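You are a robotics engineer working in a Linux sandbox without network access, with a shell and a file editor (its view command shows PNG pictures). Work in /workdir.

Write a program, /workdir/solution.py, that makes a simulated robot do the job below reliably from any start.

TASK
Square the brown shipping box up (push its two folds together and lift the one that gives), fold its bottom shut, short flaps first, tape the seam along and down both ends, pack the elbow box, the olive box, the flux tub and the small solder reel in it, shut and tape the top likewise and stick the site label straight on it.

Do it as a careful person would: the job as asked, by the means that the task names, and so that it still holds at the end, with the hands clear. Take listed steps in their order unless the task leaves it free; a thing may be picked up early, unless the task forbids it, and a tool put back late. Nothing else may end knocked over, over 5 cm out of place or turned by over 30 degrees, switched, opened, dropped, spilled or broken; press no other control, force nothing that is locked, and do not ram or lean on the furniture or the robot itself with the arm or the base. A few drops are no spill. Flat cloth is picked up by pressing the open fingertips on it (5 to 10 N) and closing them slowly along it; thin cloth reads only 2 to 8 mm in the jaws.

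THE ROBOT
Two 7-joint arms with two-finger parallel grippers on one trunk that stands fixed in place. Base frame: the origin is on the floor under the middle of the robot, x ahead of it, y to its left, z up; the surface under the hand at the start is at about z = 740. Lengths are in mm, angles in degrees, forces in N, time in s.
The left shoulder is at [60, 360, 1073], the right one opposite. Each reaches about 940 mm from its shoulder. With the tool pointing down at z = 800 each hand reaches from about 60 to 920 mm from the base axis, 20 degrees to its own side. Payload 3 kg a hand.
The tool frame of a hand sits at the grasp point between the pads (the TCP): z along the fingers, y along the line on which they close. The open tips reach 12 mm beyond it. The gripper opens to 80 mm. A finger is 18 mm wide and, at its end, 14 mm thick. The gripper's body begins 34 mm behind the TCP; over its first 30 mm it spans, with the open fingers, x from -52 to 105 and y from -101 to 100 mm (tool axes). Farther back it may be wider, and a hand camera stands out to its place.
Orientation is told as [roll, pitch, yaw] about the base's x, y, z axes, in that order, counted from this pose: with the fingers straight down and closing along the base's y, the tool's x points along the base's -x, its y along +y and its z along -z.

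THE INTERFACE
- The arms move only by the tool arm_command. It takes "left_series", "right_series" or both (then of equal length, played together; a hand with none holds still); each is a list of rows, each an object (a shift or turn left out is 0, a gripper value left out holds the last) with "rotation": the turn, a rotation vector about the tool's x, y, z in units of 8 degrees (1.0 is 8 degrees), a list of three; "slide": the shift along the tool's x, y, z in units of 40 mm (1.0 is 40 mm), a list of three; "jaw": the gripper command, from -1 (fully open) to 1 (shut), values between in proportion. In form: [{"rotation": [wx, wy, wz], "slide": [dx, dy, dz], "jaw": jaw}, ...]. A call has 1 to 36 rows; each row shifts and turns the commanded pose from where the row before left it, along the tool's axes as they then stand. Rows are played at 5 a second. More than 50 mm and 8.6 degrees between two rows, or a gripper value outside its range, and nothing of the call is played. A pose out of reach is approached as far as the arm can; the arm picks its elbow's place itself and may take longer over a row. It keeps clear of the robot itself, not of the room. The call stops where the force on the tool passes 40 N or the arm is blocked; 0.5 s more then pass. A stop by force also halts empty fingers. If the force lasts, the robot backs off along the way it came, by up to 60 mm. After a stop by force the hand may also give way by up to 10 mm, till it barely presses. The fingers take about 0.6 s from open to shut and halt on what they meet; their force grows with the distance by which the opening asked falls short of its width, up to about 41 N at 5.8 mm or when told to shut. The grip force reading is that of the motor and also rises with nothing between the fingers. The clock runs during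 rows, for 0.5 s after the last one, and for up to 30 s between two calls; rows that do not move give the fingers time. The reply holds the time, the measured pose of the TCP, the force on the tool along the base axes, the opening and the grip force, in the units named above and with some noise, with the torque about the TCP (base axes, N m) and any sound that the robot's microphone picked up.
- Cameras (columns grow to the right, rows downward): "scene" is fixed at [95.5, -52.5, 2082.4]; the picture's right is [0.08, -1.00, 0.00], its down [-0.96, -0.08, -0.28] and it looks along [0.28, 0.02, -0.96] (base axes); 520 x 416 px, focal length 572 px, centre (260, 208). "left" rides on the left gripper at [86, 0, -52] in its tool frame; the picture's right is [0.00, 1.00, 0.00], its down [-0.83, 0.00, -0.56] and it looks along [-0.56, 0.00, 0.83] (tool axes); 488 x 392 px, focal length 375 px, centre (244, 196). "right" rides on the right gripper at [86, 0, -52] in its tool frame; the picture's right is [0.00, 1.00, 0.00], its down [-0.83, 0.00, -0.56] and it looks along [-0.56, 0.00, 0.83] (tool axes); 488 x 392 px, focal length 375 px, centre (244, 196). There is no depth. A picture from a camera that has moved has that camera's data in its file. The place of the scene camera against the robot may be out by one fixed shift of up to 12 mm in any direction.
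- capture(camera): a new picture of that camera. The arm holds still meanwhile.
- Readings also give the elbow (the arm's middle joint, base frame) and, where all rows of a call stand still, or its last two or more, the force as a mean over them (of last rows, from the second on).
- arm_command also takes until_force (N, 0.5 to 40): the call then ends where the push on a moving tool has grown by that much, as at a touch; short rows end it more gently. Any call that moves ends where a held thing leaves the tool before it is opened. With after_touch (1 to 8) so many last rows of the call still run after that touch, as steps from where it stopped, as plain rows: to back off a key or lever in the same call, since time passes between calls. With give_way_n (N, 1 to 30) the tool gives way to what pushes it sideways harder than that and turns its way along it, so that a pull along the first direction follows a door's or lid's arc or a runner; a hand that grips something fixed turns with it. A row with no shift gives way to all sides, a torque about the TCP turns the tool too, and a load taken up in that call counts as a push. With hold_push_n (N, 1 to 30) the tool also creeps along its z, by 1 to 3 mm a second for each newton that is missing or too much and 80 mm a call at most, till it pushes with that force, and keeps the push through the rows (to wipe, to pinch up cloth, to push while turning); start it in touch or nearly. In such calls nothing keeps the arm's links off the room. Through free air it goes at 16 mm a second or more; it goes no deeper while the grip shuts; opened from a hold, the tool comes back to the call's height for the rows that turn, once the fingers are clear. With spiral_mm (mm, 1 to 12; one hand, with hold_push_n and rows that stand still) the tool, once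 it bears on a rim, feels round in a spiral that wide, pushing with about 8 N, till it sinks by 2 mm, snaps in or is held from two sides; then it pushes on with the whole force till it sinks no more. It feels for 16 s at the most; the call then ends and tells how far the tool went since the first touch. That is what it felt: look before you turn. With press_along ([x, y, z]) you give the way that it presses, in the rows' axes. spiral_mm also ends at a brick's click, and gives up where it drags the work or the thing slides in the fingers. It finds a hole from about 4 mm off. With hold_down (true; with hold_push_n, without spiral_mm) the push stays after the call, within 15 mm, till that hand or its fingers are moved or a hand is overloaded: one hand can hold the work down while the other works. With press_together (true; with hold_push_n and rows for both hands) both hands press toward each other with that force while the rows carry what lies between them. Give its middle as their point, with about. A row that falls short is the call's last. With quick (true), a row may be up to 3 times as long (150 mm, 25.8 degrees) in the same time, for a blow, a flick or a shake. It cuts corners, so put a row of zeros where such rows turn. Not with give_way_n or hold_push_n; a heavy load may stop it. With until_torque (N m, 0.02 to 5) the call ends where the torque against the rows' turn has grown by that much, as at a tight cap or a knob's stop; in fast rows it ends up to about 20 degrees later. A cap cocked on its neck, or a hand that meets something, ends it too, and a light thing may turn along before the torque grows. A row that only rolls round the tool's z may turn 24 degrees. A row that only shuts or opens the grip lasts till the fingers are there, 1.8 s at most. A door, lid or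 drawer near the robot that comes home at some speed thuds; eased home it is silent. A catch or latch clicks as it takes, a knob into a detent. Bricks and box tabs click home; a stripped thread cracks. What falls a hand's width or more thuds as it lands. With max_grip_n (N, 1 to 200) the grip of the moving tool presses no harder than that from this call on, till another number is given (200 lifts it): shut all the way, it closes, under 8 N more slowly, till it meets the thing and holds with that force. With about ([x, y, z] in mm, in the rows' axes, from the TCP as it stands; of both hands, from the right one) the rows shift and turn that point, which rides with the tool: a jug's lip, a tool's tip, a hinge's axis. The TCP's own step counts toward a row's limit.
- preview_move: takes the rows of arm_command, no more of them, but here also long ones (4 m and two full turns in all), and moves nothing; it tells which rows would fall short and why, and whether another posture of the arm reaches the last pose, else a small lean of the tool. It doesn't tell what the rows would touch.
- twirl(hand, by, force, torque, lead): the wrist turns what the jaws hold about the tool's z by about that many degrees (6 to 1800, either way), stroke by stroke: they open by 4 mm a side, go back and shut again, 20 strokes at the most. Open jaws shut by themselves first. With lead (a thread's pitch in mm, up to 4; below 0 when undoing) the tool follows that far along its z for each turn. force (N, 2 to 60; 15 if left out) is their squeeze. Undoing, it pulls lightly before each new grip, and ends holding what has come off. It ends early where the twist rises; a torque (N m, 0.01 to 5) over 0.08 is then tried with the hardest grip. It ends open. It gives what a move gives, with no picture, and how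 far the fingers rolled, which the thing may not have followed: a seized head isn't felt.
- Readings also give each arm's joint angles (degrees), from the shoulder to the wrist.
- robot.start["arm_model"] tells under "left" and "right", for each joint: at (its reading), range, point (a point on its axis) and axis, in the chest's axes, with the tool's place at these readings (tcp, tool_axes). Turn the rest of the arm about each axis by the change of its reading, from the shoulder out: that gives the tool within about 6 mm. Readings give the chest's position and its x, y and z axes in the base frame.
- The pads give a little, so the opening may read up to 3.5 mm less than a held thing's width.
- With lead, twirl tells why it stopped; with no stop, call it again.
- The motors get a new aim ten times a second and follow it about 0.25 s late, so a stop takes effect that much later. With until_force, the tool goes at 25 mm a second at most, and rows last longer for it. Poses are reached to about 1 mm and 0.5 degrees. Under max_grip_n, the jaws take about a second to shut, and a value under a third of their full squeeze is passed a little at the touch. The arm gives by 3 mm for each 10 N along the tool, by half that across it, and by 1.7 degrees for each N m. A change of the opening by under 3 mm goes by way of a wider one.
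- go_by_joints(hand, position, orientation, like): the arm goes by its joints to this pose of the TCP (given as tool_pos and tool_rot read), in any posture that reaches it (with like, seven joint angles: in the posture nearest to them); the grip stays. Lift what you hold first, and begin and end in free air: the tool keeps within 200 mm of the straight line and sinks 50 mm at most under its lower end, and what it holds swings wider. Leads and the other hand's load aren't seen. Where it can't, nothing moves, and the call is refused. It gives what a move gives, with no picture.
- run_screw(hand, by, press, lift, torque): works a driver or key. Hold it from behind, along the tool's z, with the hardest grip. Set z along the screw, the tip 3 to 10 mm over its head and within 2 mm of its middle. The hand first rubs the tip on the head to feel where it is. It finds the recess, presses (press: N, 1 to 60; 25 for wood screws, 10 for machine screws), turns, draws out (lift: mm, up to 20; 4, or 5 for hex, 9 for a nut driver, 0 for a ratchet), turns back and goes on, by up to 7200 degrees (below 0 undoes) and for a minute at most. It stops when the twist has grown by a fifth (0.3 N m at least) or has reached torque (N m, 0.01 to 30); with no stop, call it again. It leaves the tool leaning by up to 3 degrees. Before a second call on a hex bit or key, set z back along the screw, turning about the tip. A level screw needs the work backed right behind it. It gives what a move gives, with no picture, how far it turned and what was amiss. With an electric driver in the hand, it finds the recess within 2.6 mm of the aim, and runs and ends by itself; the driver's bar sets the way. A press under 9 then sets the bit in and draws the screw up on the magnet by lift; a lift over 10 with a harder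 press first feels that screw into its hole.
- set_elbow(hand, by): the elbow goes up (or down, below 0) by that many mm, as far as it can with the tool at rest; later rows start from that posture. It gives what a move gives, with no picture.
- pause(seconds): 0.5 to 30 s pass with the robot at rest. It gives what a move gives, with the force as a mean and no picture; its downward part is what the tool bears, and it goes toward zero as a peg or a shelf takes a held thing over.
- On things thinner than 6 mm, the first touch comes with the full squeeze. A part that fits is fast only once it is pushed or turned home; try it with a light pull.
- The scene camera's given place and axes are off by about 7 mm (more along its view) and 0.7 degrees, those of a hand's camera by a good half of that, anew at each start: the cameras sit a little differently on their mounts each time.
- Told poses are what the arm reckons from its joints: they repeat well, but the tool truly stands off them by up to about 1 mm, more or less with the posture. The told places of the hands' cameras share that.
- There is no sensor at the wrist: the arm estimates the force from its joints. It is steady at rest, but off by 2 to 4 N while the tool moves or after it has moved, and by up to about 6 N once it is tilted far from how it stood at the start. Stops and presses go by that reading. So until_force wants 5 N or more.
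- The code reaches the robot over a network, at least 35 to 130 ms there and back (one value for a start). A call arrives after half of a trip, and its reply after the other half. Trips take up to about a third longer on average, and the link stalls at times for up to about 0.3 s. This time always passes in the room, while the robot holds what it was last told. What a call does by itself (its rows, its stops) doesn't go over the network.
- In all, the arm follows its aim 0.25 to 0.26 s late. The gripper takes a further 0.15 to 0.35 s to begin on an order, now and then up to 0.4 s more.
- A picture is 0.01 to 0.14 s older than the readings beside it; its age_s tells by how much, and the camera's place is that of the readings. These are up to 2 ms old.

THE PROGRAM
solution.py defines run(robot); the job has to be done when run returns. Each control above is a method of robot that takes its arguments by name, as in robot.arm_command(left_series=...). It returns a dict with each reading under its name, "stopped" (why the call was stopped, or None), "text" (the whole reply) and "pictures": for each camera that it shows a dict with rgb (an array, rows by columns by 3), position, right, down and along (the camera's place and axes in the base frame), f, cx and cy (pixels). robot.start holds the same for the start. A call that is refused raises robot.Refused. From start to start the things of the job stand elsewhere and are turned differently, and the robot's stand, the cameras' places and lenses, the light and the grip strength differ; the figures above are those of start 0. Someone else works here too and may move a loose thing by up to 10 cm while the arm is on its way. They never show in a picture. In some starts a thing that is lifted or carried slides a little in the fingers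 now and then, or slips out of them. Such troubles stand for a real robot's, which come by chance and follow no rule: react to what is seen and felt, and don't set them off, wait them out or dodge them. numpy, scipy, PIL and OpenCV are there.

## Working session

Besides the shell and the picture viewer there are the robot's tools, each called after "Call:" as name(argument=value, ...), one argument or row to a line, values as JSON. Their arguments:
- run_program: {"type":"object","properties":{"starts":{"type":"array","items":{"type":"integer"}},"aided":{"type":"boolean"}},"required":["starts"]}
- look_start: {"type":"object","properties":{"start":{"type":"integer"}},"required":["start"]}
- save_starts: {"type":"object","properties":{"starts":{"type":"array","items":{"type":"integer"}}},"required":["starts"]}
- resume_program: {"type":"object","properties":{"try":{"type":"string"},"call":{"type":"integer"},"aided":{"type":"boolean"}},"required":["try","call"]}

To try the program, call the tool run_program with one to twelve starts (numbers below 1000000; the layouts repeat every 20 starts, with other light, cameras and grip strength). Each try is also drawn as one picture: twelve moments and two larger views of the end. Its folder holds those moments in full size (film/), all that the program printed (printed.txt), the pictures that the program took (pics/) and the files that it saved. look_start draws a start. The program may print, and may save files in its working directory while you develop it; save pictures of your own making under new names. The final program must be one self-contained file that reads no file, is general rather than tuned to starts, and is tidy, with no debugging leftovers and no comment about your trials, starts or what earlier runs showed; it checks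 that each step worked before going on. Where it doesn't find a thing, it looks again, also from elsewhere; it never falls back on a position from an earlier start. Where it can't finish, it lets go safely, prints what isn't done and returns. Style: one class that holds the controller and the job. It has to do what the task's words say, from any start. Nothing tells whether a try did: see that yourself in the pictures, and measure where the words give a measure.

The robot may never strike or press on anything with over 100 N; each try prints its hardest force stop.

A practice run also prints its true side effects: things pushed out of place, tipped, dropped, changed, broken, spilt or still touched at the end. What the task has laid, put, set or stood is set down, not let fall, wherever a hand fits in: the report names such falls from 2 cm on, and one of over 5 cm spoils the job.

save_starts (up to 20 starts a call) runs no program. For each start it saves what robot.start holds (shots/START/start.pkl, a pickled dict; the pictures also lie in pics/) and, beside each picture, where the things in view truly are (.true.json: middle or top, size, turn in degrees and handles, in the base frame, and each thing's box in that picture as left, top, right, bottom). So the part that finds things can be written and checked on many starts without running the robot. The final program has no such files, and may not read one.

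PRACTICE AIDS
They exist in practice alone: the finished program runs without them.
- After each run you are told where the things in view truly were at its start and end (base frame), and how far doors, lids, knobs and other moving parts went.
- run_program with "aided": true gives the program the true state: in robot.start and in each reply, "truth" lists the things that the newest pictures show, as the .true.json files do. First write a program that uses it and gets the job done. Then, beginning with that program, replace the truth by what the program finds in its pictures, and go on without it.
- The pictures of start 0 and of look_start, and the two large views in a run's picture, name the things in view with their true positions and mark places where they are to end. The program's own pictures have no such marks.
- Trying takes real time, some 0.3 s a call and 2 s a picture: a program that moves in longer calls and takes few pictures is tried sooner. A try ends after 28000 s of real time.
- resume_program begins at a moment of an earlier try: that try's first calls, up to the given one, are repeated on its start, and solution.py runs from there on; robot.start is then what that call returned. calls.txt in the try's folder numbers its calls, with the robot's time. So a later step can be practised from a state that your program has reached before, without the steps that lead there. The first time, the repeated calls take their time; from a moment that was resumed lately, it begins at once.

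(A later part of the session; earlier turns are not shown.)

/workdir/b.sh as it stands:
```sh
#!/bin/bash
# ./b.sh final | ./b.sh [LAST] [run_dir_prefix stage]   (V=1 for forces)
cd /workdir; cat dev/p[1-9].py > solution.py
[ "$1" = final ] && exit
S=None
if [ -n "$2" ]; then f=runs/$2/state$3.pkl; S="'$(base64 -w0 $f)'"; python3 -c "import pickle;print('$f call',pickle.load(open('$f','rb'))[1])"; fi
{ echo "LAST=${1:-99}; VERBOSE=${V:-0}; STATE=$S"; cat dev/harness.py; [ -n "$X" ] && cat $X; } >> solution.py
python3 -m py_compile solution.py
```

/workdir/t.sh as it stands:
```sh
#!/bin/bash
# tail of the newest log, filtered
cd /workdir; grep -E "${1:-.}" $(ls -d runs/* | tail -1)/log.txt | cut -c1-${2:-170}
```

Call:
resume_program(
  try="runs/119_start166",
  call=340,
  aided=true,
)

```text
start 166: the program ran to its end; ended at 866 s after 55 calls; force stops 0; side effects: order olives was dropped, not set down; order flux was dropped, not set down; olive box was let fall 19 cm into its place; flux tub was let fall 20 cm into its place; picture: runs/122_start166/film.png
truly, at the start (base frame, mm): brown shipping box middle [499.0, -146.0, 742.0], turned -87.0 degrees; elbow box middle [452.0, 174.0, 764.0], turned -82.0 degrees; brown shipping box inside top [455.0, -149.0, 828.0], turned -87.0 degrees; olive box middle [375.0, 67.0, 760.0], turned -82.0 degrees; flux tub middle [465.0, 75.0, 764.0], turned -82.0 degrees; small solder reel middle [362.0, 168.0, 759.0], turned -82.0 degrees; site label middle [598.0, 82.0, 815.0], turned -104.0 degrees; brown shipping box back wall middle [509.0, -316.0, 752.0], turned to 178.0 degrees (shut 90.0, open 0.0); brown shipping box back bottom flap middle [415.0, -321.0, 752.0], turned to 0.0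 degrees (shut 90.0, open 0.0); brown shipping box back top flap middle [603.0, -310.0, 752.0], turned to 0.0 degrees (shut 90.0, open 0.0); label feeder middle [623.0, 76.0, 777.0], turned -104.0 degrees; order tray middle [413.0, 124.0, 746.0], turned -82.0 degrees; brown shipping box left wall middle [497.0, -111.0, 749.0], turned to 2.0 degrees (shut 90.0, open 0.0); brown shipping box front bottom flap middle [405.0, -151.0, 742.0], turned to 0.0 degrees (shut 90.0, open 0.0); brown shipping box front top flap middle [593.0, -140.0, 742.0], turned to 0.0 degrees (shut 90.0, open 0.0); red tape gun middle [495.0, -529.0, 769.0], turned 11.0 degrees
truly, at the end (base frame, mm): brown shipping box middle [577.0, -160.0, 792.0], turned -93.0 degrees; elbow box middle [533.0, -153.0, 763.0], turned -3.0 degrees; brown shipping box inside top [490.0, -156.0, 748.0], turned -93.0 degrees; olive box middle [463.0, -76.0, 763.0], turned 178.0 degrees; flux tub middle [530.0, -63.0, 767.0], turned -83.0 degrees; small solder reel middle [463.0, -153.0, 758.0], turned 169.0 degrees; site label middle [598.0, 82.0, 815.0], turned -104.0 degrees; brown shipping box back top flap middle [437.0, -152.0, 870.0], turned to 51.0 degrees (shut 90.0, open 0.0); brown shipping box front top flap middle [543.0, -158.0, 870.0], turned to 51.9 degrees (shut 90.0, open 0.0); brown shipping box right top flap middle [487.0, -234.0, 833.0], turned to 97.9 degrees (shut 90.0, open 0.0); brown shipping box left top flap middle [493.0, -77.0, 841.0], turned to 87.7 degrees (shut 90.0, open 0.0); brown shipping box back wall middle [403.0, -151.0, 792.0], turned to 89.6 degrees (shut 90.0, open 0.0); brown shipping box right wall middle [484.0, -277.0, 792.0], turned to 90.4 degrees (shut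 90.0, open 0.0); brown shipping box left wall middle [495.0, -34.0, 792.0], turned to 90.4 degrees (shut 90.0, open 0.0); brown shipping box back bottom flap middle [446.0, -153.0, 742.0], turned to 90.0 degrees (shut 90.0, open 0.0); brown shipping box right bottom flap middle [487.0, -234.0, 745.0], turned to 89.7 degrees (shut 90.0, open 0.0)
truly, parts that move: brown shipping box back wall turns from 90 (shut) to 0 (open) degrees: 178 at the start, 89 to 178 on the way, 89.6 at the end; brown shipping box back bottom flap turns from 90 (shut) to 0 (open) degrees: 0 at the start, 0 to 90 on the way, 90 at the end; brown shipping box back top flap turns from 90 (shut) to 0 (open) degrees: 0 at the start, -21.7 to 87.2 on the way, 51 at the end; brown shipping box left wall turns from 90 (shut) to 0 (open) degrees: 2 at the start, 2 to 91 on the way, 90.4 at the end; brown shipping box front bottom flap turns from 90 (shut) to 0 (open) degrees: 0 at the start, 0 to 90.2 on the way, 90 at the end; brown shipping box front top flap turns from 90 (shut) to 0 (open) degrees: 0 at the start, -22.7 to 88.4 on the way, 51.9 at the end; brown shipping box right top flap turns from 90 (shut) to 0 (open) degrees: 0.3 at the start, 0.3 to 160.5 on the way, 97.9 at the end; brown shipping box right wall turns from 90 (shut) to 0 (open) degrees: 91 at the start, 90.4 to 91 on the way, 90.4 at the end
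DONE
```

```bash
cd /workdir; ./t.sh '==|found b|TROUBLE|LIMIT|STOP|GAVE|^F' 130 | tail -n +9 | head -24
```

```text
F 352 False b=13 f=19 l=81 r=89 [494.0, -160.0, 748.0] -91.0 [-2.1  1.   0.8] [ 4.7 -2.4  1.4]
F 353 True b=3 f=3 l=80 r=89 [494.0, -160.0, 748.0] -91.0 [-0.2 -0.5 -1.3] [ 0.4 -0.2  0.1]
F 355 True f=3 l=80 r=89 [494.0, -160.0, 748.0] -91.0 [ 1.   0.4 -1. ] [-0.3 -0.1  1.1]
F 356 True l=133 r=160 [494.0, -156.0, 748.0] -92.0 [ -1.  -13.5  16.4] [0.3 4.5 2.9]
F 358 True b=3 f=3 l=92 r=98 [494.0, -156.0, 748.0] -92.0 [-2.  -0.1 -0.1] [ 0.9 -1.2 -0.9]
F 359 True b=3 f=3 l=92 r=98 [493.0, -156.0, 748.0] -91.0 [-0.6 -0.3  0.6] [ 0.2 -0.5 -0.5]
F 360 True b=3 f=3 l=92 r=98 [493.0, -156.0, 748.0] -91.0 [-0.9 -0.3  0.8] [0.9 2.2 0.3]
F 362 True b=3 f=3 l=92 r=98 [493.0, -156.0, 748.0] -91.0 [-2.1 -1.   1. ] [-0.3 -0.3 -0.2]
F 363 True b=3 f=36 l=92 r=98 [491.0, -156.0, 748.0] -92.0 [-1.5  0.   1.2] [2.4 1.5 6.9]
F 364 True b=3 f=36 l=85 r=98 [491.0, -156.0, 748.0] -92.0 [ 1.7 -2.3 -0.2] [2.8 2.3 5.9]
F 369 True b=3 f=36 l=86 r=98 [490.0, -156.0, 748.0] -93.0 [1.3 0.  0.2] [ 1.6 -0.4  5.3]
F 370 True b=36 f=36 l=86 r=98 [490.0, -156.0, 748.0] -93.0 [-3.2 -3.9  8.3] [1.5 0.1 4.6]
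F 371 True b=86 f=88 l=90 r=98 [490.0, -156.0, 748.0] -93.0 [ 4.2 -0.7  6.5] [-3.3  1.9  6. ]
F 373 True b=51 f=52 l=88 r=98 [490.0, -156.0, 748.0] -93.0 [ 0.3 -0.7  0.1] [-0.1 -0.1  0. ]
[376] found box [ 489.8 -152.7   -2.9] 0 true [490.0, -156.0, 748.0] -93.0 bbf=90 btf=51 bw=90 ftf=52 ltf=88 lw=90 rbf=90 rtf=98 r
```

```bash
cd /workdir; mkdir -p dev_ctx14b && cp dev/p*.py dev_ctx14b/; ./b.sh; cat dev/stats.sh
```

```text
#!/bin/bash
# wall-phase digest of a run
for f in "$@"; do echo "-- $f $(grep -m1 -o 'grip [0-9.]*' $f/log.txt)"; awk '/wall \(/{ n++; if ($0 ~ /rip|snap/) { sub(/.*wall \(/,"("); print "   n=" n, $0; n=0 } next } /snap|TROUBLE|STOP.*limit|leant|out of reach|LIMIT/ {print substr($0,1,150)} /start_tape.*rip/ {print "   landed rip"}' $f/log.txt | sed 's/  */ /g'; done
```

Call:
run_program(
  starts=[112,151,158,160,167,168,169,170,171,172,173,174],
)

```text
start 112: the program ran to its end; ended at 1046 s after 413 calls; force stops 0; side effects: none; picture: runs/123_start112/film.png
truly, at the start (base frame, mm): elbow box middle [516.0, 337.0, 764.0], turned -102.0 degrees; brown shipping box inside top [423.0, -89.0, 828.0], turned -102.0 degrees; olive box middle [408.0, 260.0, 760.0], turned -102.0 degrees; flux tub middle [496.0, 239.0, 764.0], turned -102.0 degrees; small solder reel middle [429.0, 360.0, 759.0], turned -102.0 degrees; site label middle [675.0, 148.0, 815.0], turned -63.0 degrees; brown shipping box left top flap middle [562.0, -82.0, 749.0], turned to 0.0 degrees (shut 90.0, open 0.0); brown shipping box left wall middle [474.0, -64.0, 749.0], turned to 2.0 degrees (shut 90.0, open 0.0); brown shipping box front top flap middle [558.0, -117.0, 742.0], turned to 0.0 degrees (shut 90.0, open 0.0); brown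 shipping box left bottom flap middle [386.0, -45.0, 749.0], turned to 0.0 degrees (shut 90.0, open 0.0); brown shipping box front bottom flap middle [375.0, -79.0, 742.0], turned to 0.0 degrees (shut 90.0, open 0.0); brown shipping box back top flap middle [523.0, -284.0, 752.0], turned to 0.0 degrees (shut 90.0, open 0.0); brown shipping box back wall middle [431.0, -264.0, 752.0], turned to 178.0 degrees (shut 90.0, open 0.0); order tray middle [463.0, 302.0, 746.0], turned -102.0 degrees; brown shipping box back bottom flap middle [340.0, -245.0, 752.0], turned to 0.0 degrees (shut 90.0, open 0.0); label feeder middle [698.0, 159.0, 777.0], turned -63.0 degrees
truly, at the end (base frame, mm): brown shipping box middle [578.0, -158.0, 792.0], turned -91.0 degrees; site label middle [448.0, -171.0, 845.0], turned 179.0 degrees; red tape gun middle [496.0, -502.0, 769.0], turned 26.0 degrees; order tray middle [463.0, 302.0, 746.0], turned -102.0 degrees; brown shipping box right top flap middle [490.0, -236.0, 839.0], turned to 90.0 degrees (shut 90.0, open 0.0); brown shipping box right wall middle [490.0, -279.0, 792.0], turned to 89.7 degrees (shut 90.0, open 0.0)
truly, parts that move: brown shipping box left top flap turns from 90 (shut) to 0 (open) degrees: 0 at the start, 0 to 152.9 on the way, 92.7 at the end; brown shipping box left wall turns from 90 (shut) to 0 (open) degrees: 2 at the start, 2 to 129.2 on the way, 89.7 at the end; brown shipping box front top flap turns from 90 (shut) to 0 (open) degrees: 0 at the start, -43.3 to 90.2 on the way, 90.1 at the end; brown shipping box left bottom flap turns from 90 (shut) to 0 (open) degrees: 0 at the start, 0 to 147.3 on the way, 89.7 at the end; brown shipping box front bottom flap turns from 90 (shut)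 to 0 (open) degrees: 0 at the start, -1.4 to 90.3 on the way, 90 at the end; brown shipping box back top flap turns from 90 (shut) to 0 (open) degrees: 0 at the start, -42.4 to 90.4 on the way, 90.2 at the end; brown shipping box back wall turns from 90 (shut) to 0 (open) degrees: 178 at the start, 50.8 to 178 on the way, 90.3 at the end; brown shipping box back bottom flap turns from 90 (shut) to 0 (open) degrees: 0 at the start, -1.5 to 90.3 on the way, 90 at the end
TROUBLE [93] what was held slipped out of the fingers tape_bottom:1339 tape:1331 take_gun:1083 tip_gun_up:994
DONE

start 151: the program ran to its end; ended at 968 s after 377 calls; force stops 0; side effects: none; picture: runs/123_start151/film.png
truly, at the start (base frame, mm): elbow box middle [444.0, 267.0, 764.0], turned -168.0 degrees; brown shipping box inside top [425.0, -90.0, 828.0], turned -86.0 degrees; olive box middle [330.0, 334.0, 760.0], turned -168.0 degrees; flux tub middle [346.0, 246.0, 764.0], turned -168.0 degrees; small solder reel middle [429.0, 356.0, 759.0], turned -168.0 degrees; site label middle [614.0, 183.0, 815.0], turned -96.0 degrees; brown shipping box left top flap middle [556.0, -44.0, 749.0], turned to 0.0 degrees (shut 90.0, open 0.0); brown shipping box front top flap middle [563.0, -79.0, 742.0], turned to 0.0 degrees (shut 90.0, open 0.0); brown shipping box left wall middle [466.0, -51.0, 749.0], turned to 2.0 degrees (shut 90.0, open 0.0); shipping box leaflet middle [800.0, -133.0, 873.0], turned -96.0 degrees; brown shipping box back top flap middle [576.0, -248.0, 752.0], turned to 0.0 degrees (shut 90.0, open 0.0); brown shipping box back wall middle [482.0, -255.0, 752.0], turned to 178.0 degrees (shut 90.0, open 0.0); brown shipping box left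 bottom flap middle [377.0, -58.0, 749.0], turned to 0.0 degrees (shut 90.0, open 0.0); brown shipping box front bottom flap middle [375.0, -93.0, 742.0], turned to 0.0 degrees (shut 90.0, open 0.0); brown shipping box back bottom flap middle [389.0, -263.0, 752.0], turned to 0.0 degrees (shut 90.0, open 0.0); label feeder middle [639.0, 180.0, 777.0], turned -96.0 degrees
truly, at the end (base frame, mm): brown shipping box middle [574.0, -161.0, 792.0], turned -90.0 degrees; site label middle [446.0, -162.0, 845.0], turned 180.0 degrees; red tape gun middle [514.0, -440.0, 769.0], turned 2.0 degrees; brown shipping box right top flap middle [487.0, -239.0, 839.0], turned to 90.0 degrees (shut 90.0, open 0.0); order tray middle [390.0, 301.0, 746.0], turned -168.0 degrees; brown shipping box right wall middle [487.0, -282.0, 792.0], turned to 90.1 degrees (shut 90.0, open 0.0); label feeder middle [639.0, 180.0, 777.0], turned -96.0 degrees
truly, parts that move: brown shipping box left top flap turns from 90 (shut) to 0 (open) degrees: 0 at the start, 0 to 150.1 on the way, 91 at the end; brown shipping box front top flap turns from 90 (shut) to 0 (open) degrees: 0 at the start, -43.8 to 90.3 on the way, 90.2 at the end; brown shipping box left wall turns from 90 (shut) to 0 (open) degrees: 2 at the start, 2 to 131.4 on the way, 90.1 at the end; brown shipping box back top flap turns from 90 (shut) to 0 (open) degrees: 0 at the start, -41.8 to 90.3 on the way, 90.3 at the end; brown shipping box back wall turns from 90 (shut) to 0 (open) degrees: 178 at the start, 48.6 to 178 on the way, 89.9 at the end; brown shipping box left bottom flap turns from 90 (shut) to 0 (open) degrees: 0 at the start, 0 to 146.9 on the way, 89.7 at the end; brown shipping box front bottom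 flap turns from 90 (shut) to 0 (open) degrees: 0 at the start, 0 to 90.3 on the way, 90 at the end; brown shipping box back bottom flap turns from 90 (shut) to 0 (open) degrees: 0 at the start, 0 to 90.3 on the way, 90 at the end
DONE

start 158: the program ran to its end; ended at 1000 s after 397 calls; force stops 0; side effects: none; picture: runs/123_start158/film.png
truly, at the start (base frame, mm): brown shipping box middle [519.0, -36.0, 742.0], turned -75.0 degrees; elbow box middle [500.0, 262.0, 764.0], turned -157.0 degrees; brown shipping box inside top [475.0, -47.0, 828.0], turned -75.0 degrees; olive box middle [376.0, 308.0, 760.0], turned -157.0 degrees; flux tub middle [407.0, 224.0, 764.0], turned -157.0 degrees; small solder reel middle [470.0, 347.0, 759.0], turned -157.0 degrees; site label middle [671.0, 218.0, 815.0], turned -86.0 degrees; order tray middle [441.0, 287.0, 746.0], turned -157.0 degrees; brown shipping box left bottom flap middle [423.0, -25.0, 749.0], turned to 0.0 degrees (shut 90.0, open 0.0); brown shipping box front bottom flap middle [428.0, -60.0, 742.0], turned to 0.0 degrees (shut 90.0, open 0.0); brown shipping box left wall middle [510.0, -2.0, 749.0], turned to 2.0 degrees (shut 90.0, open 0.0); label feeder middle [697.0, 220.0, 777.0], turned -86.0 degrees; brown shipping box back bottom flap middle [470.0, -224.0, 752.0], turned to 0.0 degrees (shut 90.0, open 0.0); brown shipping box left top flap middle [597.0, 21.0, 749.0], turned to 0.0 degrees (shut 90.0, open 0.0); brown shipping box front top flap middle [609.0, -12.0, 742.0], turned to 0.0 degrees (shut 90.0, open 0.0); brown shipping box back wall middle [561.0, -200.0, 752.0], turned to 178.0 degrees (shut 90.0, open 0.0)
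truly, at the end (base frame, mm): brown shipping box middle [575.0, -161.0, 792.0], turned -90.0 degrees; site label middle [444.0, -162.0, 845.0], turned 180.0 degrees; order tray middle [440.0, 287.0, 746.0], turned -157.0 degrees; brown shipping box right top flap middle [490.0, -238.0, 839.0], turned to 90.0 degrees (shut 90.0, open 0.0); red tape gun middle [585.0, -472.0, 769.0], turned 6.0 degrees; brown shipping box right wall middle [489.0, -281.0, 792.0], turned to 91.3 degrees (shut 90.0, open 0.0)
truly, parts that move: brown shipping box left bottom flap turns from 90 (shut) to 0 (open) degrees: 0 at the start, 0 to 148.6 on the way, 89.7 at the end; brown shipping box front bottom flap turns from 90 (shut) to 0 (open) degrees: 0 at the start, 0 to 90.3 on the way, 90 at the end; brown shipping box left wall turns from 90 (shut) to 0 (open) degrees: 2 at the start, 2 to 130.5 on the way, 91.3 at the end; brown shipping box back bottom flap turns from 90 (shut) to 0 (open) degrees: 0 at the start, 0 to 90.3 on the way, 90 at the end; brown shipping box left top flap turns from 90 (shut) to 0 (open) degrees: 0 at the start, 0 to 145.2 on the way, 90 at the end; brown shipping box front top flap turns from 90 (shut) to 0 (open) degrees: 0 at the start, -43.4 to 90.3 on the way, 90.1 at the end; brown shipping box back wall turns from 90 (shut) to 0 (open) degrees: 178 at the start, 49.5 to 178 on the way, 88.7 at the end; brown shipping box right bottom flap turns from 90 (shut) to 0 (open) degrees: -0 at the start, -0 to 148.1 on the way, 89.7 at the end
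TROUBLE [235] what was held slipped out of the fingers pack:1494 carry_into_box:1486 set_down:1460 travel:350
DONE

start 160: the program ran to its end; ended at 939 s after 369 calls; force stops 0; side effects: none; picture: runs/123_start160/film.png
truly, at the start (base frame, mm): elbow box middle [354.0, 299.0, 764.0], turned 6.0 degrees; brown shipping box inside top [384.0, -153.0, 828.0], turned -73.0 degrees; olive box middle [461.0, 220.0, 760.0], turned 6.0 degrees; flux tub middle [454.0, 310.0, 764.0], turned 6.0 degrees; small solder reel middle [359.0, 209.0, 759.0], turned 6.0 degrees; site label middle [590.0, 61.0, 815.0], turned -108.0 degrees; brown shipping box back wall middle [477.0, -302.0, 752.0], turned to 178.0 degrees (shut 90.0, open 0.0); brown shipping box back top flap middle [567.0, -275.0, 752.0], turned to 0.0 degrees (shut 90.0, open 0.0); brown shipping box front top flap middle [517.0, -112.0, 742.0], turned to 0.0 degrees (shut 90.0, open 0.0); brown shipping box left top flap middle [503.0, -80.0, 749.0], turned to 0.0 degrees (shut 90.0, open 0.0); brown shipping box left wall middle [417.0, -106.0, 749.0], turned to 2.0 degrees (shut 90.0, open 0.0); brown shipping box back bottom flap middle [387.0, -330.0, 752.0], turned to 0.0 degrees (shut 90.0, open 0.0); brown shipping box front bottom flap middle [337.0, -167.0, 742.0], turned to 0.0 degrees (shut 90.0, open 0.0); brown shipping box left bottom flap middle [331.0, -133.0, 749.0], turned to 0.0 degrees (shut 90.0, open 0.0); order tray middle [404.0, 259.0, 746.0], turned 6.0 degrees; label feeder middle [615.0, 53.0, 777.0], turned -108.0 degrees
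truly, at the end (base frame, mm): brown shipping box middle [579.0, -182.0, 792.0], turned -90.0 degrees; site label middle [449.0, -180.0, 845.0], turned -179.0 degrees; brown shipping box right top flap middle [493.0, -259.0, 839.0], turned to 90.0 degrees (shut 90.0, open 0.0); red tape gun middle [536.0, -553.0, 769.0], turned -9.0 degrees; brown shipping box right wall middle [493.0, -303.0, 792.0], turned to 91.0 degrees (shut 90.0, open 0.0); order tray middle [404.0, 259.0, 746.0], turned 6.0 degrees; brown shipping box back top flap middle [449.0, -179.0, 843.0], turned to 90.3 degrees (shut 90.0, open 0.0); brown shipping box front top flap middle [536.0, -182.0, 843.0], turned to 90.2 degrees (shut 90.0, open 0.0)
truly, parts that move: brown shipping box back wall turns from 90 (shut) to 0 (open) degrees: 178 at the start, 48.9 to 178 on the way, 89 at the end; brown shipping box back top flap turns from 90 (shut) to 0 (open) degrees: 0 at the start, -42.3 to 90.4 on the way, 90.3 at the end; brown shipping box front top flap turns from 90 (shut) to 0 (open) degrees: 0 at the start, -43.8 to 90.3 on the way, 90.2 at the end; brown shipping box left top flap turns from 90 (shut) to 0 (open) degrees: 0 at the start, 0 to 151.6 on the way, 91.7 at the end; brown shipping box left wall turns from 90 (shut) to 0 (open) degrees: 2 at the start, 2 to 131.1 on the way, 91 at the end; brown shipping box back bottom flap turns from 90 (shut) to 0 (open) degrees: 0 at the start, 0 to 90.3 on the way, 90 at the end; brown shipping box front bottom flap turns from 90 (shut) to 0 (open) degrees: 0 at the start, 0 to 90.3 on the way, 90 at the end; brown shipping box left bottom flap turns from 90 (shut) to 0 (open) degrees: 0 at the start, 0 to 148.4 on the way, 89.7 at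 the end
DONE

start 167: the program ran to its end; ended at 1068 s after 419 calls; force stops 0; side effects: none; picture: runs/123_start167/film.png
truly, at the start (base frame, mm): elbow box middle [401.0, 275.0, 764.0], turned -23.0 degrees; brown shipping box inside top [419.0, -178.0, 828.0], turned -64.0 degrees; olive box middle [456.0, 155.0, 760.0], turned -23.0 degrees; flux tub middle [493.0, 237.0, 764.0], turned -23.0 degrees; small solder reel middle [362.0, 194.0, 759.0], turned -23.0 degrees; site label middle [638.0, 88.0, 815.0], turned -62.0 degrees; label feeder middle [661.0, 101.0, 777.0], turned -62.0 degrees; order tray middle [425.0, 217.0, 746.0], turned -23.0 degrees; brown shipping box front top flap middle [544.0, -117.0, 742.0], turned to 0.0 degrees (shut 90.0, open 0.0); brown shipping box left top flap middle [525.0, -88.0, 749.0], turned to 0.0 degrees (shut 90.0, open 0.0); brown shipping box back top flap middle [618.0, -270.0, 752.0], turned to 0.0 degrees (shut 90.0, open 0.0); brown shipping box left wall middle [444.0, -127.0, 749.0], turned to 2.0 degrees (shut 90.0, open 0.0); brown shipping box back wall middle [534.0, -311.0, 752.0], turned to 178.0 degrees (shut 90.0, open 0.0); shipping box leaflet middle [831.0, -236.0, 873.0], turned -83.0 degrees; brown shipping box left bottom flap middle [363.0, -166.0, 749.0], turned to 0.0 degrees (shut 90.0, open 0.0); brown shipping box front bottom flap middle [375.0, -199.0, 742.0], turned to 0.0 degrees (shut 90.0, open 0.0)
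truly, at the end (base frame, mm): brown shipping box middle [579.0, -175.0, 792.0], turned -89.0 degrees; site label middle [445.0, -159.0, 845.0], turned 179.0 degrees; red tape gun middle [496.0, -556.0, 769.0], turned 13.0 degrees; brown shipping box right top flap middle [494.0, -252.0, 839.0], turned to 90.0 degrees (shut 90.0, open 0.0); brown shipping box right wall middle [493.0, -296.0, 792.0], turned to 91.4 degrees (shut 90.0, open 0.0); order tray middle [425.0, 217.0, 746.0], turned -23.0 degrees; brown shipping box back top flap middle [448.0, -172.0, 843.0], turned to 90.2 degrees (shut 90.0, open 0.0)
truly, parts that move: brown shipping box front top flap turns from 90 (shut) to 0 (open) degrees: 0 at the start, -43.4 to 90.3 on the way, 90.1 at the end; brown shipping box left top flap turns from 90 (shut) to 0 (open) degrees: 0 at the start, 0 to 151.8 on the way, 92 at the end; brown shipping box back top flap turns from 90 (shut) to 0 (open) degrees: 0 at the start, -42.4 to 90.4 on the way, 90.2 at the end; brown shipping box left wall turns from 90 (shut) to 0 (open) degrees: 2 at the start, 2 to 130.9 on the way, 91.4 at the end; brown shipping box back wall turns from 90 (shut) to 0 (open) degrees: 178 at the start, 49.1 to 178 on the way, 88.6 at the end; brown shipping box left bottom flap turns from 90 (shut) to 0 (open) degrees: 0 at the start, 0 to 148.1 on the way, 89.7 at the end; brown shipping box front bottom flap turns from 90 (shut) to 0 (open) degrees: 0 at the start, 0 to 90.3 on the way, 90 at the end; brown shipping box right bottom flap turns from 90 (shut) to 0 (open) degrees: -0 at the start, -0 to 150 on the way, 89.7 at the end
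TROUBLE [94] what was held slipped out of the fingers tape_bottom:1339 tape:1331 take_gun:1083 tip_gun_up:994
TROUBLE [109] what was held slipped out of the fingers tape_bottom:1339 tape:1331 take_gun:1083 tip_gun_up:994
DONE

start 168: the program ran to its end; ended at 689 s after 283 calls; force stops 0; side effects: none; picture: runs/123_start168/film.png
truly, at the start (base frame, mm): elbow box middle [491.0, 230.0, 764.0], turned -85.0 degrees; brown shipping box inside top [433.0, -124.0, 828.0], turned -80.0 degrees; olive box middle [411.0, 125.0, 760.0], turned -85.0 degrees; flux tub middle [501.0, 131.0, 764.0], turned -85.0 degrees; small solder reel middle [401.0, 227.0, 759.0], turned -85.0 degrees; site label middle [628.0, 160.0, 815.0], turned -104.0 degrees; brown shipping box back top flap middle [600.0, -267.0, 752.0], turned to 0.0 degrees (shut 90.0, open 0.0); brown shipping box back wall middle [507.0, -283.0, 752.0], turned to 178.0 degrees (shut 90.0, open 0.0); label feeder middle [653.0, 154.0, 777.0], turned -104.0 degrees; brown shipping box front top flap middle [570.0, -99.0, 742.0], turned to 0.0 degrees (shut 90.0, open 0.0); brown shipping box left top flap middle [560.0, -66.0, 749.0], turned to 0.0 degrees (shut 90.0, open 0.0); brown shipping box left wall middle [471.0, -81.0, 749.0], turned to 2.0 degrees (shut 90.0, open 0.0); order tray middle [451.0, 181.0, 746.0], turned -85.0 degrees; brown shipping box back bottom flap middle [415.0, -300.0, 752.0], turned to 0.0 degrees (shut 90.0, open 0.0); brown shipping box front bottom flap middle [385.0, -132.0, 742.0], turned to 0.0 degrees (shut 90.0, open 0.0); brown shipping box left bottom flap middle [383.0, -97.0, 749.0], turned to 0.0 degrees (shut 90.0, open 0.0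)
truly, at the end (base frame, mm): brown shipping box middle [286.0, -108.0, 876.0], turned -97.0 degrees; elbow box middle [491.0, 230.0, 764.0], turned -85.0 degrees; brown shipping box inside top [372.0, -118.0, 921.0], turned -97.0 degrees; olive box middle [411.0, 125.0, 760.0], turned -85.0 degrees; flux tub middle [501.0, 131.0, 764.0], turned -85.0 degrees; small solder reel middle [401.0, 227.0, 759.0], turned -85.0 degrees; site label middle [628.0, 160.0, 815.0], turned -104.0 degrees; brown shipping box right bottom flap middle [365.0, -199.0, 922.0], turned to 91.3 degrees (shut 90.0, open 0.0); brown shipping box right wall middle [358.0, -242.0, 876.0], turned to 87.7 degrees (shut 90.0, open 0.0); red tape gun middle [493.0, -541.0, 769.0], turned -24.0 degrees; brown shipping box left wall middle [386.0, 0.0, 876.0], turned to 87.7 degrees (shut 90.0, open 0.0); brown shipping box left bottom flap middle [380.0, -43.0, 920.0], turned to 94.6 degrees (shut 90.0, open 0.0); order tray middle [451.0, 181.0, 746.0], turned -85.0 degrees; brown shipping box back bottom flap middle [415.0, -129.0, 927.0], turned to 90.2 degrees (shut 90.0, open 0.0)
truly, parts that move: brown shipping box back top flap turns from 90 (shut) to 0 (open) degrees: 0 at the start, -1.2 to 0.5 on the way, 0.3 at the end; brown shipping box back wall turns from 90 (shut) to 0 (open) degrees: 178 at the start, 48.9 to 178 on the way, 92.3 at the end; brown shipping box front top flap turns from 90 (shut) to 0 (open) degrees: 0 at the start, 0 to 3.4 on the way, 1.4 at the end; brown shipping box left top flap turns from 90 (shut) to 0 (open) degrees: 0 at the start, 0 to 0 on the way, 0 at the end; brown shipping box left wall turns from 90 (shut) to 0 (open) degrees: 2 at the start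, 2 to 131.1 on the way, 87.7 at the end; brown shipping box back bottom flap turns from 90 (shut) to 0 (open) degrees: 0 at the start, 0 to 90.3 on the way, 90.2 at the end; brown shipping box front bottom flap turns from 90 (shut) to 0 (open) degrees: 0 at the start, 0 to 90.4 on the way, 90.4 at the end; brown shipping box left bottom flap turns from 90 (shut) to 0 (open) degrees: 0 at the start, 0 to 156.1 on the way, 94.6 at the end
TROUBLE [125] the tape does not stick tape_bottom:1339 tape:1332 run_tape:1282 start_tape:1233
TROUBLE [220] a pose was out of reach quarter_turn:849
TROUBLE [238] a pose was out of reach quarter_turn:849
TROUBLE [256] a pose was out of reach quarter_turn:849
TROUBLE [274] a pose was out of reach quarter_turn:849
GAVE UP turn it on its side

start 169: the program ran to its end; ended at 1111 s after 431 calls; force stops 0; side effects: none; picture: runs/123_start169/film.png
truly, at the start (base frame, mm): elbow box middle [450.0, 225.0, 764.0], turned -90.0 degrees; brown shipping box inside top [400.0, -85.0, 828.0], turned -90.0 degrees; olive box middle [360.0, 128.0, 760.0], turned -90.0 degrees; flux tub middle [450.0, 125.0, 764.0], turned -90.0 degrees; small solder reel middle [360.0, 230.0, 759.0], turned -90.0 degrees; site label middle [589.0, 140.0, 815.0], turned -90.0 degrees; shipping box leaflet middle [815.0, -170.0, 873.0], turned -90.0 degrees; brown shipping box back top flap middle [539.0, -255.0, 752.0], turned to 0.0 degrees (shut 90.0, open 0.0); brown shipping box front top flap middle [539.0, -85.0, 742.0], turned to 0.0 degrees (shut 90.0, open 0.0); brown shipping box left top flap middle [535.0, -50.0, 749.0], turned to 0.0 degrees (shut 90.0, open 0.0); label feeder middle [615.0, 140.0, 777.0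], turned -90.0 degrees; brown shipping box back wall middle [445.0, -255.0, 752.0], turned to 178.0 degrees (shut 90.0, open 0.0); order tray middle [405.0, 180.0, 746.0], turned -90.0 degrees; brown shipping box left wall middle [445.0, -50.0, 749.0], turned to 2.0 degrees (shut 90.0, open 0.0); brown shipping box back bottom flap middle [351.0, -255.0, 752.0], turned to 0.0 degrees (shut 90.0, open 0.0); brown shipping box front bottom flap middle [351.0, -85.0, 742.0], turned to 0.0 degrees (shut 90.0, open 0.0)
truly, at the end (base frame, mm): brown shipping box middle [576.0, -159.0, 792.0], turned -90.0 degrees; site label middle [448.0, -155.0, 845.0], turned 179.0 degrees; red tape gun middle [464.0, -491.0, 769.0], turned 0.0 degrees; brown shipping box right top flap middle [490.0, -236.0, 839.0], turned to 90.0 degrees (shut 90.0, open 0.0); brown shipping box right wall middle [489.0, -279.0, 792.0], turned to 91.1 degrees (shut 90.0, open 0.0); order tray middle [405.0, 180.0, 746.0], turned -90.0 degrees; label feeder middle [615.0, 140.0, 777.0], turned -90.0 degrees
truly, parts that move: brown shipping box back top flap turns from 90 (shut) to 0 (open) degrees: 0 at the start, -40.9 to 90.5 on the way, 90.3 at the end; brown shipping box front top flap turns from 90 (shut) to 0 (open) degrees: 0 at the start, -42.7 to 90.3 on the way, 90.2 at the end; brown shipping box left top flap turns from 90 (shut) to 0 (open) degrees: 0 at the start, 0 to 155.4 on the way, 94.4 at the end; brown shipping box back wall turns from 90 (shut) to 0 (open) degrees: 178 at the start, 49.1 to 178 on the way, 88.9 at the end; brown shipping box left wall turns from 90 (shut) to 0 (open) degrees: 2 at the start, 2 to 130.9 on the way, 91.1 at the end; brown shipping box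 back bottom flap turns from 90 (shut) to 0 (open) degrees: 0 at the start, 0 to 90.3 on the way, 90 at the end; brown shipping box front bottom flap turns from 90 (shut) to 0 (open) degrees: 0 at the start, 0 to 90.3 on the way, 90 at the end; brown shipping box right wall turns from 90 (shut) to 0 (open) degrees: 2 at the start, 2 to 130.9 on the way, 91.1 at the end
TROUBLE [53] the box does not look as it should square_up:814 expect_box:608
TROUBLE [123] what was held slipped out of the fingers tape_bottom:1339 tape:1331 take_gun:1083 tip_gun_up:994
DONE

start 170: the program ran to its end; ended at 1062 s after 410 calls; force stops 0; side effects: none; picture: runs/123_start170/film.png
truly, at the start (base frame, mm): elbow box middle [432.0, 214.0, 764.0], turned 78.0 degrees; brown shipping box inside top [414.0, -96.0, 828.0], turned -72.0 degrees; olive box middle [539.0, 290.0, 760.0], turned 78.0 degrees; flux tub middle [452.0, 312.0, 764.0], turned 78.0 degrees; small solder reel middle [519.0, 190.0, 759.0], turned 78.0 degrees; site label middle [669.0, 223.0, 815.0], turned -74.0 degrees; brown shipping box back top flap middle [598.0, -215.0, 752.0], turned to 0.0 degrees (shut 90.0, open 0.0); order tray middle [485.0, 249.0, 746.0], turned 78.0 degrees; shipping box leaflet middle [893.0, -82.0, 873.0], turned -90.0 degrees; brown shipping box right top flap middle [605.0, -250.0, 745.0], turned to -0.0 degrees (shut 90.0, open 0.0); brown shipping box front top flap middle [546.0, -54.0, 742.0], turned to 0.0 degrees (shut 90.0, open 0.0); label feeder middle [694.0, 230.0, 777.0], turned -74.0 degrees; brown shipping box left top flap middle [531.0, -21.0, 749.0], turned to 0.0 degrees (shut 90.0, open 0.0); brown shipping box back wall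 middle [508.0, -244.0, 752.0], turned to 178.0 degrees (shut 90.0, open 0.0); brown shipping box right wall middle [519.0, -278.0, 745.0], turned to 2.0 degrees (shut 90.0, open 0.0); brown shipping box left wall middle [445.0, -49.0, 749.0], turned to 2.0 degrees (shut 90.0, open 0.0)
truly, at the end (base frame, mm): brown shipping box middle [561.0, -174.0, 792.0], turned -98.0 degrees; site label middle [434.0, -159.0, 845.0], turned 172.0 degrees; red tape gun middle [560.0, -464.0, 769.0], turned -19.0 degrees; brown shipping box right top flap middle [465.0, -238.0, 839.0], turned to 90.0 degrees (shut 90.0, open 0.0); order tray middle [485.0, 249.0, 746.0], turned 78.0 degrees; brown shipping box right wall middle [458.0, -281.0, 792.0], turned to 90.9 degrees (shut 90.0, open 0.0)
truly, parts that move: brown shipping box back top flap turns from 90 (shut) to 0 (open) degrees: 0 at the start, -41.6 to 90.3 on the way, 90.2 at the end; brown shipping box right top flap turns from 90 (shut) to 0 (open) degrees: -0 at the start, -0 to 147.2 on the way, 90 at the end; brown shipping box front top flap turns from 90 (shut) to 0 (open) degrees: 0 at the start, -43 to 90.2 on the way, 90.1 at the end; brown shipping box left top flap turns from 90 (shut) to 0 (open) degrees: 0 at the start, 0 to 146.1 on the way, 90 at the end; brown shipping box back wall turns from 90 (shut) to 0 (open) degrees: 178 at the start, 49.8 to 178 on the way, 89.1 at the end; brown shipping box right wall turns from 90 (shut) to 0 (open) degrees: 2 at the start, 2 to 130.2 on the way, 90.9 at the end; brown shipping box left wall turns from 90 (shut) to 0 (open) degrees: 2 at the start, 2 to 130.2 on the way, 90.9 at the end; brown shipping box back bottom flap turns from 90 (shut) to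 0 (open) degrees: 0 at the start, 0 to 90.3 on the way, 90 at the end
TROUBLE [330] what was held slipped out of the fingers tape_top:1344 tape:1333 put_gun_back:1123 travel:350
DONE

start 171: the program ran to its end; ended at 972 s after 378 calls; force stops 0; side effects: none; picture: runs/123_start171/film.png
truly, at the start (base frame, mm): elbow box middle [444.0, 267.0, 764.0], turned -168.0 degrees; brown shipping box inside top [425.0, -90.0, 828.0], turned -86.0 degrees; olive box middle [330.0, 334.0, 760.0], turned -168.0 degrees; flux tub middle [346.0, 245.0, 764.0], turned -168.0 degrees; small solder reel middle [429.0, 356.0, 759.0], turned -168.0 degrees; site label middle [614.0, 182.0, 815.0], turned -96.0 degrees; shipping box leaflet middle [799.0, -133.0, 873.0], turned -96.0 degrees; order tray middle [390.0, 301.0, 746.0], turned -168.0 degrees; brown shipping box back top flap middle [576.0, -248.0, 752.0], turned to 0.0 degrees (shut 90.0, open 0.0); brown shipping box front top flap middle [563.0, -79.0, 742.0], turned to 0.0 degrees (shut 90.0, open 0.0); brown shipping box left top flap middle [556.0, -44.0, 749.0], turned to 0.0 degrees (shut 90.0, open 0.0); label feeder middle [639.0, 180.0, 777.0], turned -96.0 degrees; brown shipping box back wall middle [482.0, -256.0, 752.0], turned to 178.0 degrees (shut 90.0, open 0.0); brown shipping box left wall middle [466.0, -51.0, 749.0], turned to 2.0 degrees (shut 90.0, open 0.0); black van tray middle [615.0, 655.0, 755.0], turned -90.0 degrees; red tape gun middle [518.0, -442.0, 769.0], turned 2.0 degrees
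truly, at the end (base frame, mm): brown shipping box middle [574.0, -161.0, 792.0], turned -90.0 degrees; site label middle [445.0, -159.0, 845.0], turned 180.0 degrees; red tape gun middle [517.0, -442.0, 769.0], turned 2.0 degrees; brown shipping box right top flap middle [488.0, -238.0, 839.0], turned to 89.9 degrees (shut 90.0, open 0.0); order tray middle [390.0, 301.0, 746.0], turned -168.0 degrees; brown shipping box right wall middle [487.0, -281.0, 792.0], turned to 91.1 degrees (shut 90.0, open 0.0); label feeder middle [639.0, 180.0, 777.0], turned -96.0 degrees
truly, parts that move: brown shipping box back top flap turns from 90 (shut) to 0 (open) degrees: 0 at the start, -42.2 to 90.3 on the way, 90.2 at the end; brown shipping box front top flap turns from 90 (shut) to 0 (open) degrees: 0 at the start, -43.6 to 90.3 on the way, 90.1 at the end; brown shipping box left top flap turns from 90 (shut) to 0 (open) degrees: 0 at the start, 0 to 148.4 on the way, 90 at the end; brown shipping box back wall turns from 90 (shut) to 0 (open) degrees: 178 at the start, 48.7 to 178 on the way, 88.9 at the end; brown shipping box left wall turns from 90 (shut) to 0 (open) degrees: 2 at the start, 2 to 131.3 on the way, 91.1 at the end; brown shipping box back bottom flap turns from 90 (shut) to 0 (open) degrees: 0 at the start, 0 to 90.3 on the way, 90 at the end; brown shipping box right bottom flap turns from 90 (shut) to 0 (open) degrees: -0 at the start, -0 to 149.1 on the way, 89.7 at the end; brown shipping box right top flap turns from 90 (shut) to 0 (open) degrees: -0 at the start, -0 to 146.9 on the way, 89.9 at the end
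DONE

start 172: the program ran to its end; ended at 1068 s after 426 calls; force stops 0; side effects: none; picture: runs/123_start172/film.png
truly, at the start (base frame, mm): elbow box middle [516.0, 337.0, 764.0], turned -102.0 degrees; brown shipping box inside top [423.0, -89.0, 828.0], turned -102.0 degrees; olive box middle [408.0, 260.0, 760.0], turned -102.0 degrees; flux tub middle [496.0, 239.0, 764.0], turned -102.0 degrees; small solder reel middle [429.0, 360.0, 759.0], turned -102.0 degrees; site label middle [675.0, 147.0, 815.0], turned -63.0 degrees; order tray middle [463.0, 302.0, 746.0], turned -102.0 degrees; brown shipping box left top flap middle [562.0, -83.0, 749.0], turned to 0.0 degrees (shut 90.0, open 0.0); brown shipping box front top flap middle [558.0, -118.0, 742.0], turned to 0.0 degrees (shut 90.0, open 0.0); brown shipping box back top flap middle [523.0, -284.0, 752.0], turned to 0.0 degrees (shut 90.0, open 0.0); brown shipping box left wall middle [474.0, -64.0, 749.0], turned to 2.0 degrees (shut 90.0, open 0.0); label feeder middle [698.0, 159.0, 777.0], turned -63.0 degrees; shipping box leaflet middle [886.0, -172.0, 873.0], turned -101.0 degrees; brown shipping box back wall middle [431.0, -264.0, 752.0], turned to 178.0 degrees (shut 90.0, open 0.0); brown shipping box left bottom flap middle [386.0, -45.0, 749.0], turned to 0.0 degrees (shut 90.0, open 0.0); brown shipping box front bottom flap middle [375.0, -79.0, 742.0], turned to 0.0 degrees (shut 90.0, open 0.0)
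truly, at the end (base frame, mm): brown shipping box middle [567.0, -157.0, 792.0], turned -88.0 degrees; site label middle [436.0, -160.0, 845.0], turned -179.0 degrees; red tape gun middle [492.0, -502.0, 769.0], turned 26.0 degrees; order tray middle [463.0, 302.0, 746.0], turned -102.0 degrees; brown shipping box right top flap middle [484.0, -237.0, 839.0], turned to 90.0 degrees (shut 90.0, open 0.0); brown shipping box right wall middle [485.0, -280.0, 792.0], turned to 91.2 degrees (shut 90.0, open 0.0)
truly, parts that move: brown shipping box left top flap turns from 90 (shut) to 0 (open) degrees: 0 at the start, 0 to 149 on the way, 90.2 at the end; brown shipping box front top flap turns from 90 (shut) to 0 (open) degrees: 0 at the start, -43.5 to 90.3 on the way, 90.2 at the end; brown shipping box back top flap turns from 90 (shut) to 0 (open) degrees: 0 at the start, -42.8 to 90.3 on the way, 90.2 at the end; brown shipping box left wall turns from 90 (shut) to 0 (open) degrees: 2 at the start, 2 to 130.8 on the way, 91.2 at the end; brown shipping box back wall turns from 90 (shut) to 0 (open) degrees: 178 at the start, 49.2 to 178 on the way, 88.8 at the end; brown shipping box left bottom flap turns from 90 (shut) to 0 (open) degrees: 0 at the start, 0 to 149.6 on the way, 89.7 at the end; brown shipping box front bottom flap turns from 90 (shut) to 0 (open) degrees: 0 at the start, 0 to 90.3 on the way, 90 at the end; brown shipping box back bottom flap turns from 90 (shut) to 0 (open) degrees: 0 at the start, 0 to 90.3 on the way, 90 at the end
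TROUBLE [202] what was held slipped out of the fingers pack:1494 carry_into_box:1486 set_down:1460 travel:350
DONE

start 173: the program ran to its end; ended at 1213 s after 481 calls; force stops 0; side effects: none; picture: runs/123_start173/film.png
truly, at the start (base frame, mm): elbow box middle [429.0, 324.0, 764.0], turned -24.0 degrees; brown shipping box inside top [469.0, -77.0, 828.0], turned -114.0 degrees; olive box middle [482.0, 203.0, 760.0], turned -24.0 degrees; flux tub middle [521.0, 284.0, 764.0], turned -24.0 degrees; small solder reel middle [388.0, 244.0, 759.0], turned -24.0 degrees; site label middle [649.0, 174.0, 815.0], turned -96.0 degrees; brown shipping box left top flap middle [606.0, -100.0, 749.0], turned to 0.0 degrees (shut 90.0, open 0.0); brown shipping box front top flap middle [595.0, -134.0, 742.0], turned to 0.0 degrees (shut 90.0, open 0.0); brown shipping box left wall middle [525.0, -63.0, 749.0], turned to 2.0 degrees (shut 90.0, open 0.0); label feeder middle [674.0, 171.0, 777.0], turned -96.0 degrees; order tray middle [452.0, 265.0, 746.0], turned -24.0 degrees; brown shipping box back top flap middle [525.0, -289.0, 752.0], turned to 0.0 degrees (shut 90.0, open 0.0); brown shipping box left bottom flap middle [443.0, -26.0, 749.0], turned to 0.0 degrees (shut 90.0, open 0.0); brown shipping box front bottom flap middle [425.0, -56.0, 742.0], turned to 0.0 degrees (shut 90.0, open 0.0); brown shipping box back wall middle [440.0, -250.0, 752.0], turned to 178.0 degrees (shut 90.0, open 0.0); brown shipping box right top flap middle [507.0, -319.0, 745.0], turned to -0.0 degrees (shut 90.0, open 0.0)
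truly, at the end (base frame, mm): brown shipping box middle [577.0, -161.0, 792.0], turned -90.0 degrees; site label middle [449.0, -160.0, 845.0], turned 180.0 degrees; red tape gun middle [534.0, -507.0, 769.0], turned -18.0 degrees; brown shipping box right top flap middle [491.0, -239.0, 839.0], turned to 89.9 degrees (shut 90.0, open 0.0); order tray middle [452.0, 265.0, 746.0], turned -24.0 degrees; brown shipping box right wall middle [490.0, -282.0, 792.0], turned to 90.5 degrees (shut 90.0, open 0.0)
truly, parts that move: brown shipping box left top flap turns from 90 (shut) to 0 (open) degrees: 0 at the start, 0 to 148.1 on the way, 89.9 at the end; brown shipping box front top flap turns from 90 (shut) to 0 (open) degrees: 0 at the start, -43.6 to 90.3 on the way, 90.2 at the end; brown shipping box left wall turns from 90 (shut) to 0 (open) degrees: 2 at the start, 2 to 131.3 on the way, 90.5 at the end; brown shipping box back top flap turns from 90 (shut) to 0 (open) degrees: 0 at the start, -42.5 to 90.3 on the way, 90.2 at the end; brown shipping box left bottom flap turns from 90 (shut) to 0 (open) degrees: 0 at the start, 0 to 150 on the way, 89.7 at the end; brown shipping box front bottom flap turns from 90 (shut) to 0 (open) degrees: 0 at the start, 0 to 90.4 on the way, 90 at the end; brown shipping box back wall turns from 90 (shut) to 0 (open) degrees: 178 at the start, 48.7 to 178 on the way, 89.5 at the end; brown shipping box right top flap turns from 90 (shut) to 0 (open) degrees: -0 at the start, -0 to 145.2 on the way, 89.9 at the end
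TROUBLE [91] what was held slipped out of the fingers tape_bottom:1339 tape:1331 take_gun:1086
TROUBLE [166] the tape does not stick tape_bottom:1339 tape:1332 run_tape:1282 start_tape:1233
DONE

start 174: the program ran to its end; ended at 327 s after 137 calls; force stops 3, the hardest at 40 N; side effects: none; picture: runs/123_start174/film.png
truly, at the start (base frame, mm): brown shipping box middle [419.0, -34.0, 742.0], turned -92.0 degrees; elbow box middle [438.0, 371.0, 764.0], turned -73.0 degrees; brown shipping box inside top [375.0, -33.0, 828.0], turned -92.0 degrees; olive box middle [382.0, 251.0, 760.0], turned -73.0 degrees; flux tub middle [468.0, 275.0, 764.0], turned -73.0 degrees; small solder reel middle [351.0, 348.0, 759.0], turned -73.0 degrees; site label middle [599.0, 202.0, 815.0], turned -101.0 degrees; brown shipping box front top flap middle [513.0, -37.0, 742.0], turned to 0.0 degrees (shut 90.0, open 0.0); brown shipping box back top flap middle [508.0, -207.0, 752.0], turned to 0.0 degrees (shut 90.0, open 0.0); order tray middle [409.0, 314.0, 746.0], turned -73.0 degrees; brown shipping box left top flap middle [510.0, -2.0, 749.0], turned to 0.0 degrees (shut 90.0, open 0.0); brown shipping box back wall middle [414.0, -204.0, 752.0], turned to 178.0 degrees (shut 90.0, open 0.0); brown shipping box left wall middle [420.0, 1.0, 749.0], turned to 2.0 degrees (shut 90.0, open 0.0); label feeder middle [625.0, 197.0, 777.0], turned -101.0 degrees; brown shipping box left bottom flap middle [331.0, 3.0, 749.0], turned to 0.0 degrees (shut 90.0, open 0.0); brown shipping box front bottom flap middle [326.0, -32.0, 742.0], turned to 0.0 degrees (shut 90.0, open 0.0)
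truly, at the end (base frame, mm): brown shipping box middle [402.0, -57.0, 876.0], turned -88.0 degrees; elbow box middle [438.0, 371.0, 764.0], turned -73.0 degrees; olive box middle [382.0, 251.0, 760.0], turned -73.0 degrees; flux tub middle [468.0, 275.0, 764.0], turned -73.0 degrees; small solder reel middle [351.0, 348.0, 759.0], turned -73.0 degrees; site label middle [599.0, 202.0, 815.0], turned -101.0 degrees; brown shipping box left bottom flap middle [486.0, 22.0, 923.0], turned to 90.4 degrees (shut 90.0, open 0.0); brown shipping box left wall middle [485.0, 65.0, 876.0], turned to 88.7 degrees (shut 90.0, open 0.0); brown shipping box front bottom flap middle [437.0, -56.0, 953.0], turned to 52.8 degrees (shut 90.0, open 0.0); order tray middle [409.0, 314.0, 746.0], turned -73.0 degrees; brown shipping box back bottom flap middle [544.0, -56.0, 957.0], turned to 47.0 degrees (shut 90.0, open 0.0); label feeder middle [625.0, 197.0, 777.0], turned -101.0 degrees; brown shipping box right bottom flap middle [492.0, -135.0, 923.0], turned to 90.8 degrees (shut 90.0, open 0.0); brown shipping box left top flap middle [485.0, 65.0, 787.0], turned to -0.0 degrees (shut 90.0, open 0.0); red tape gun middle [464.0, -264.0, 769.0], turned -169.0 degrees
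truly, parts that move: brown shipping box front top flap turns from 90 (shut) to 0 (open) degrees: 0 at the start, 0 to 1.1 on the way, 0.9 at the end; brown shipping box back top flap turns from 90 (shut) to 0 (open) degrees: 0 at the start, -0.3 to 1.4 on the way, 1 at the end; brown shipping box left top flap turns from 90 (shut) to 0 (open) degrees: 0 at the start, 0 to 0 on the way, -0 at the end; brown shipping box back wall turns from 90 (shut) to 0 (open) degrees: 178 at the start, 49.4 to 178 on the way, 91.3 at the end; brown shipping box left wall turns from 90 (shut) to 0 (open) degrees: 2 at the start, 2 to 130.6 on the way, 88.7 at the end; brown shipping box left bottom flap turns from 90 (shut) to 0 (open) degrees: 0 at the start, 0 to 149 on the way, 90.4 at the end; brown shipping box front bottom flap turns from 90 (shut) to 0 (open) degrees: 0 at the start, 0 to 90.1 on the way, 52.8 at the end; brown shipping box right wall turns from 90 (shut) to 0 (open) degrees: 2 at the start, 2 to 130.6 on the way, 88.7 at the end
TROUBLE [98] what was held slipped out of the fingers tape_bottom:1339 tape:1332 run_tape:1274 travel:350
TROUBLE [112] stopped in row 11 (right hand): the force on the tool passed its limit at 40 N (the readings are from after th tape_bottom:1339 tape:1331 take_gun:1077 ready_gun:1057 recover_gun:1038 drag_gun:1023 carry_gun:981 travel:353
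TROUBLE [122] stopped in row 11 (right hand): the force on the tool passed its limit at 40 N (the readings are from after th tape_bottom:1339 tape:1331 take_gun:1077 ready_gun:1057 recover_gun:1038 drag_gun:1023 carry_gun:981 travel:353
TROUBLE [132] stopped in row 11 (right hand): the force on the tool passed its limit at 40 N (the readings are from after th tape_bottom:1339 tape:1331 take_gun:1077 ready_gun:1057 recover_gun:1038 drag_gun:1023 carry_gun:981 travel:353
GAVE UP tape its bottom
```

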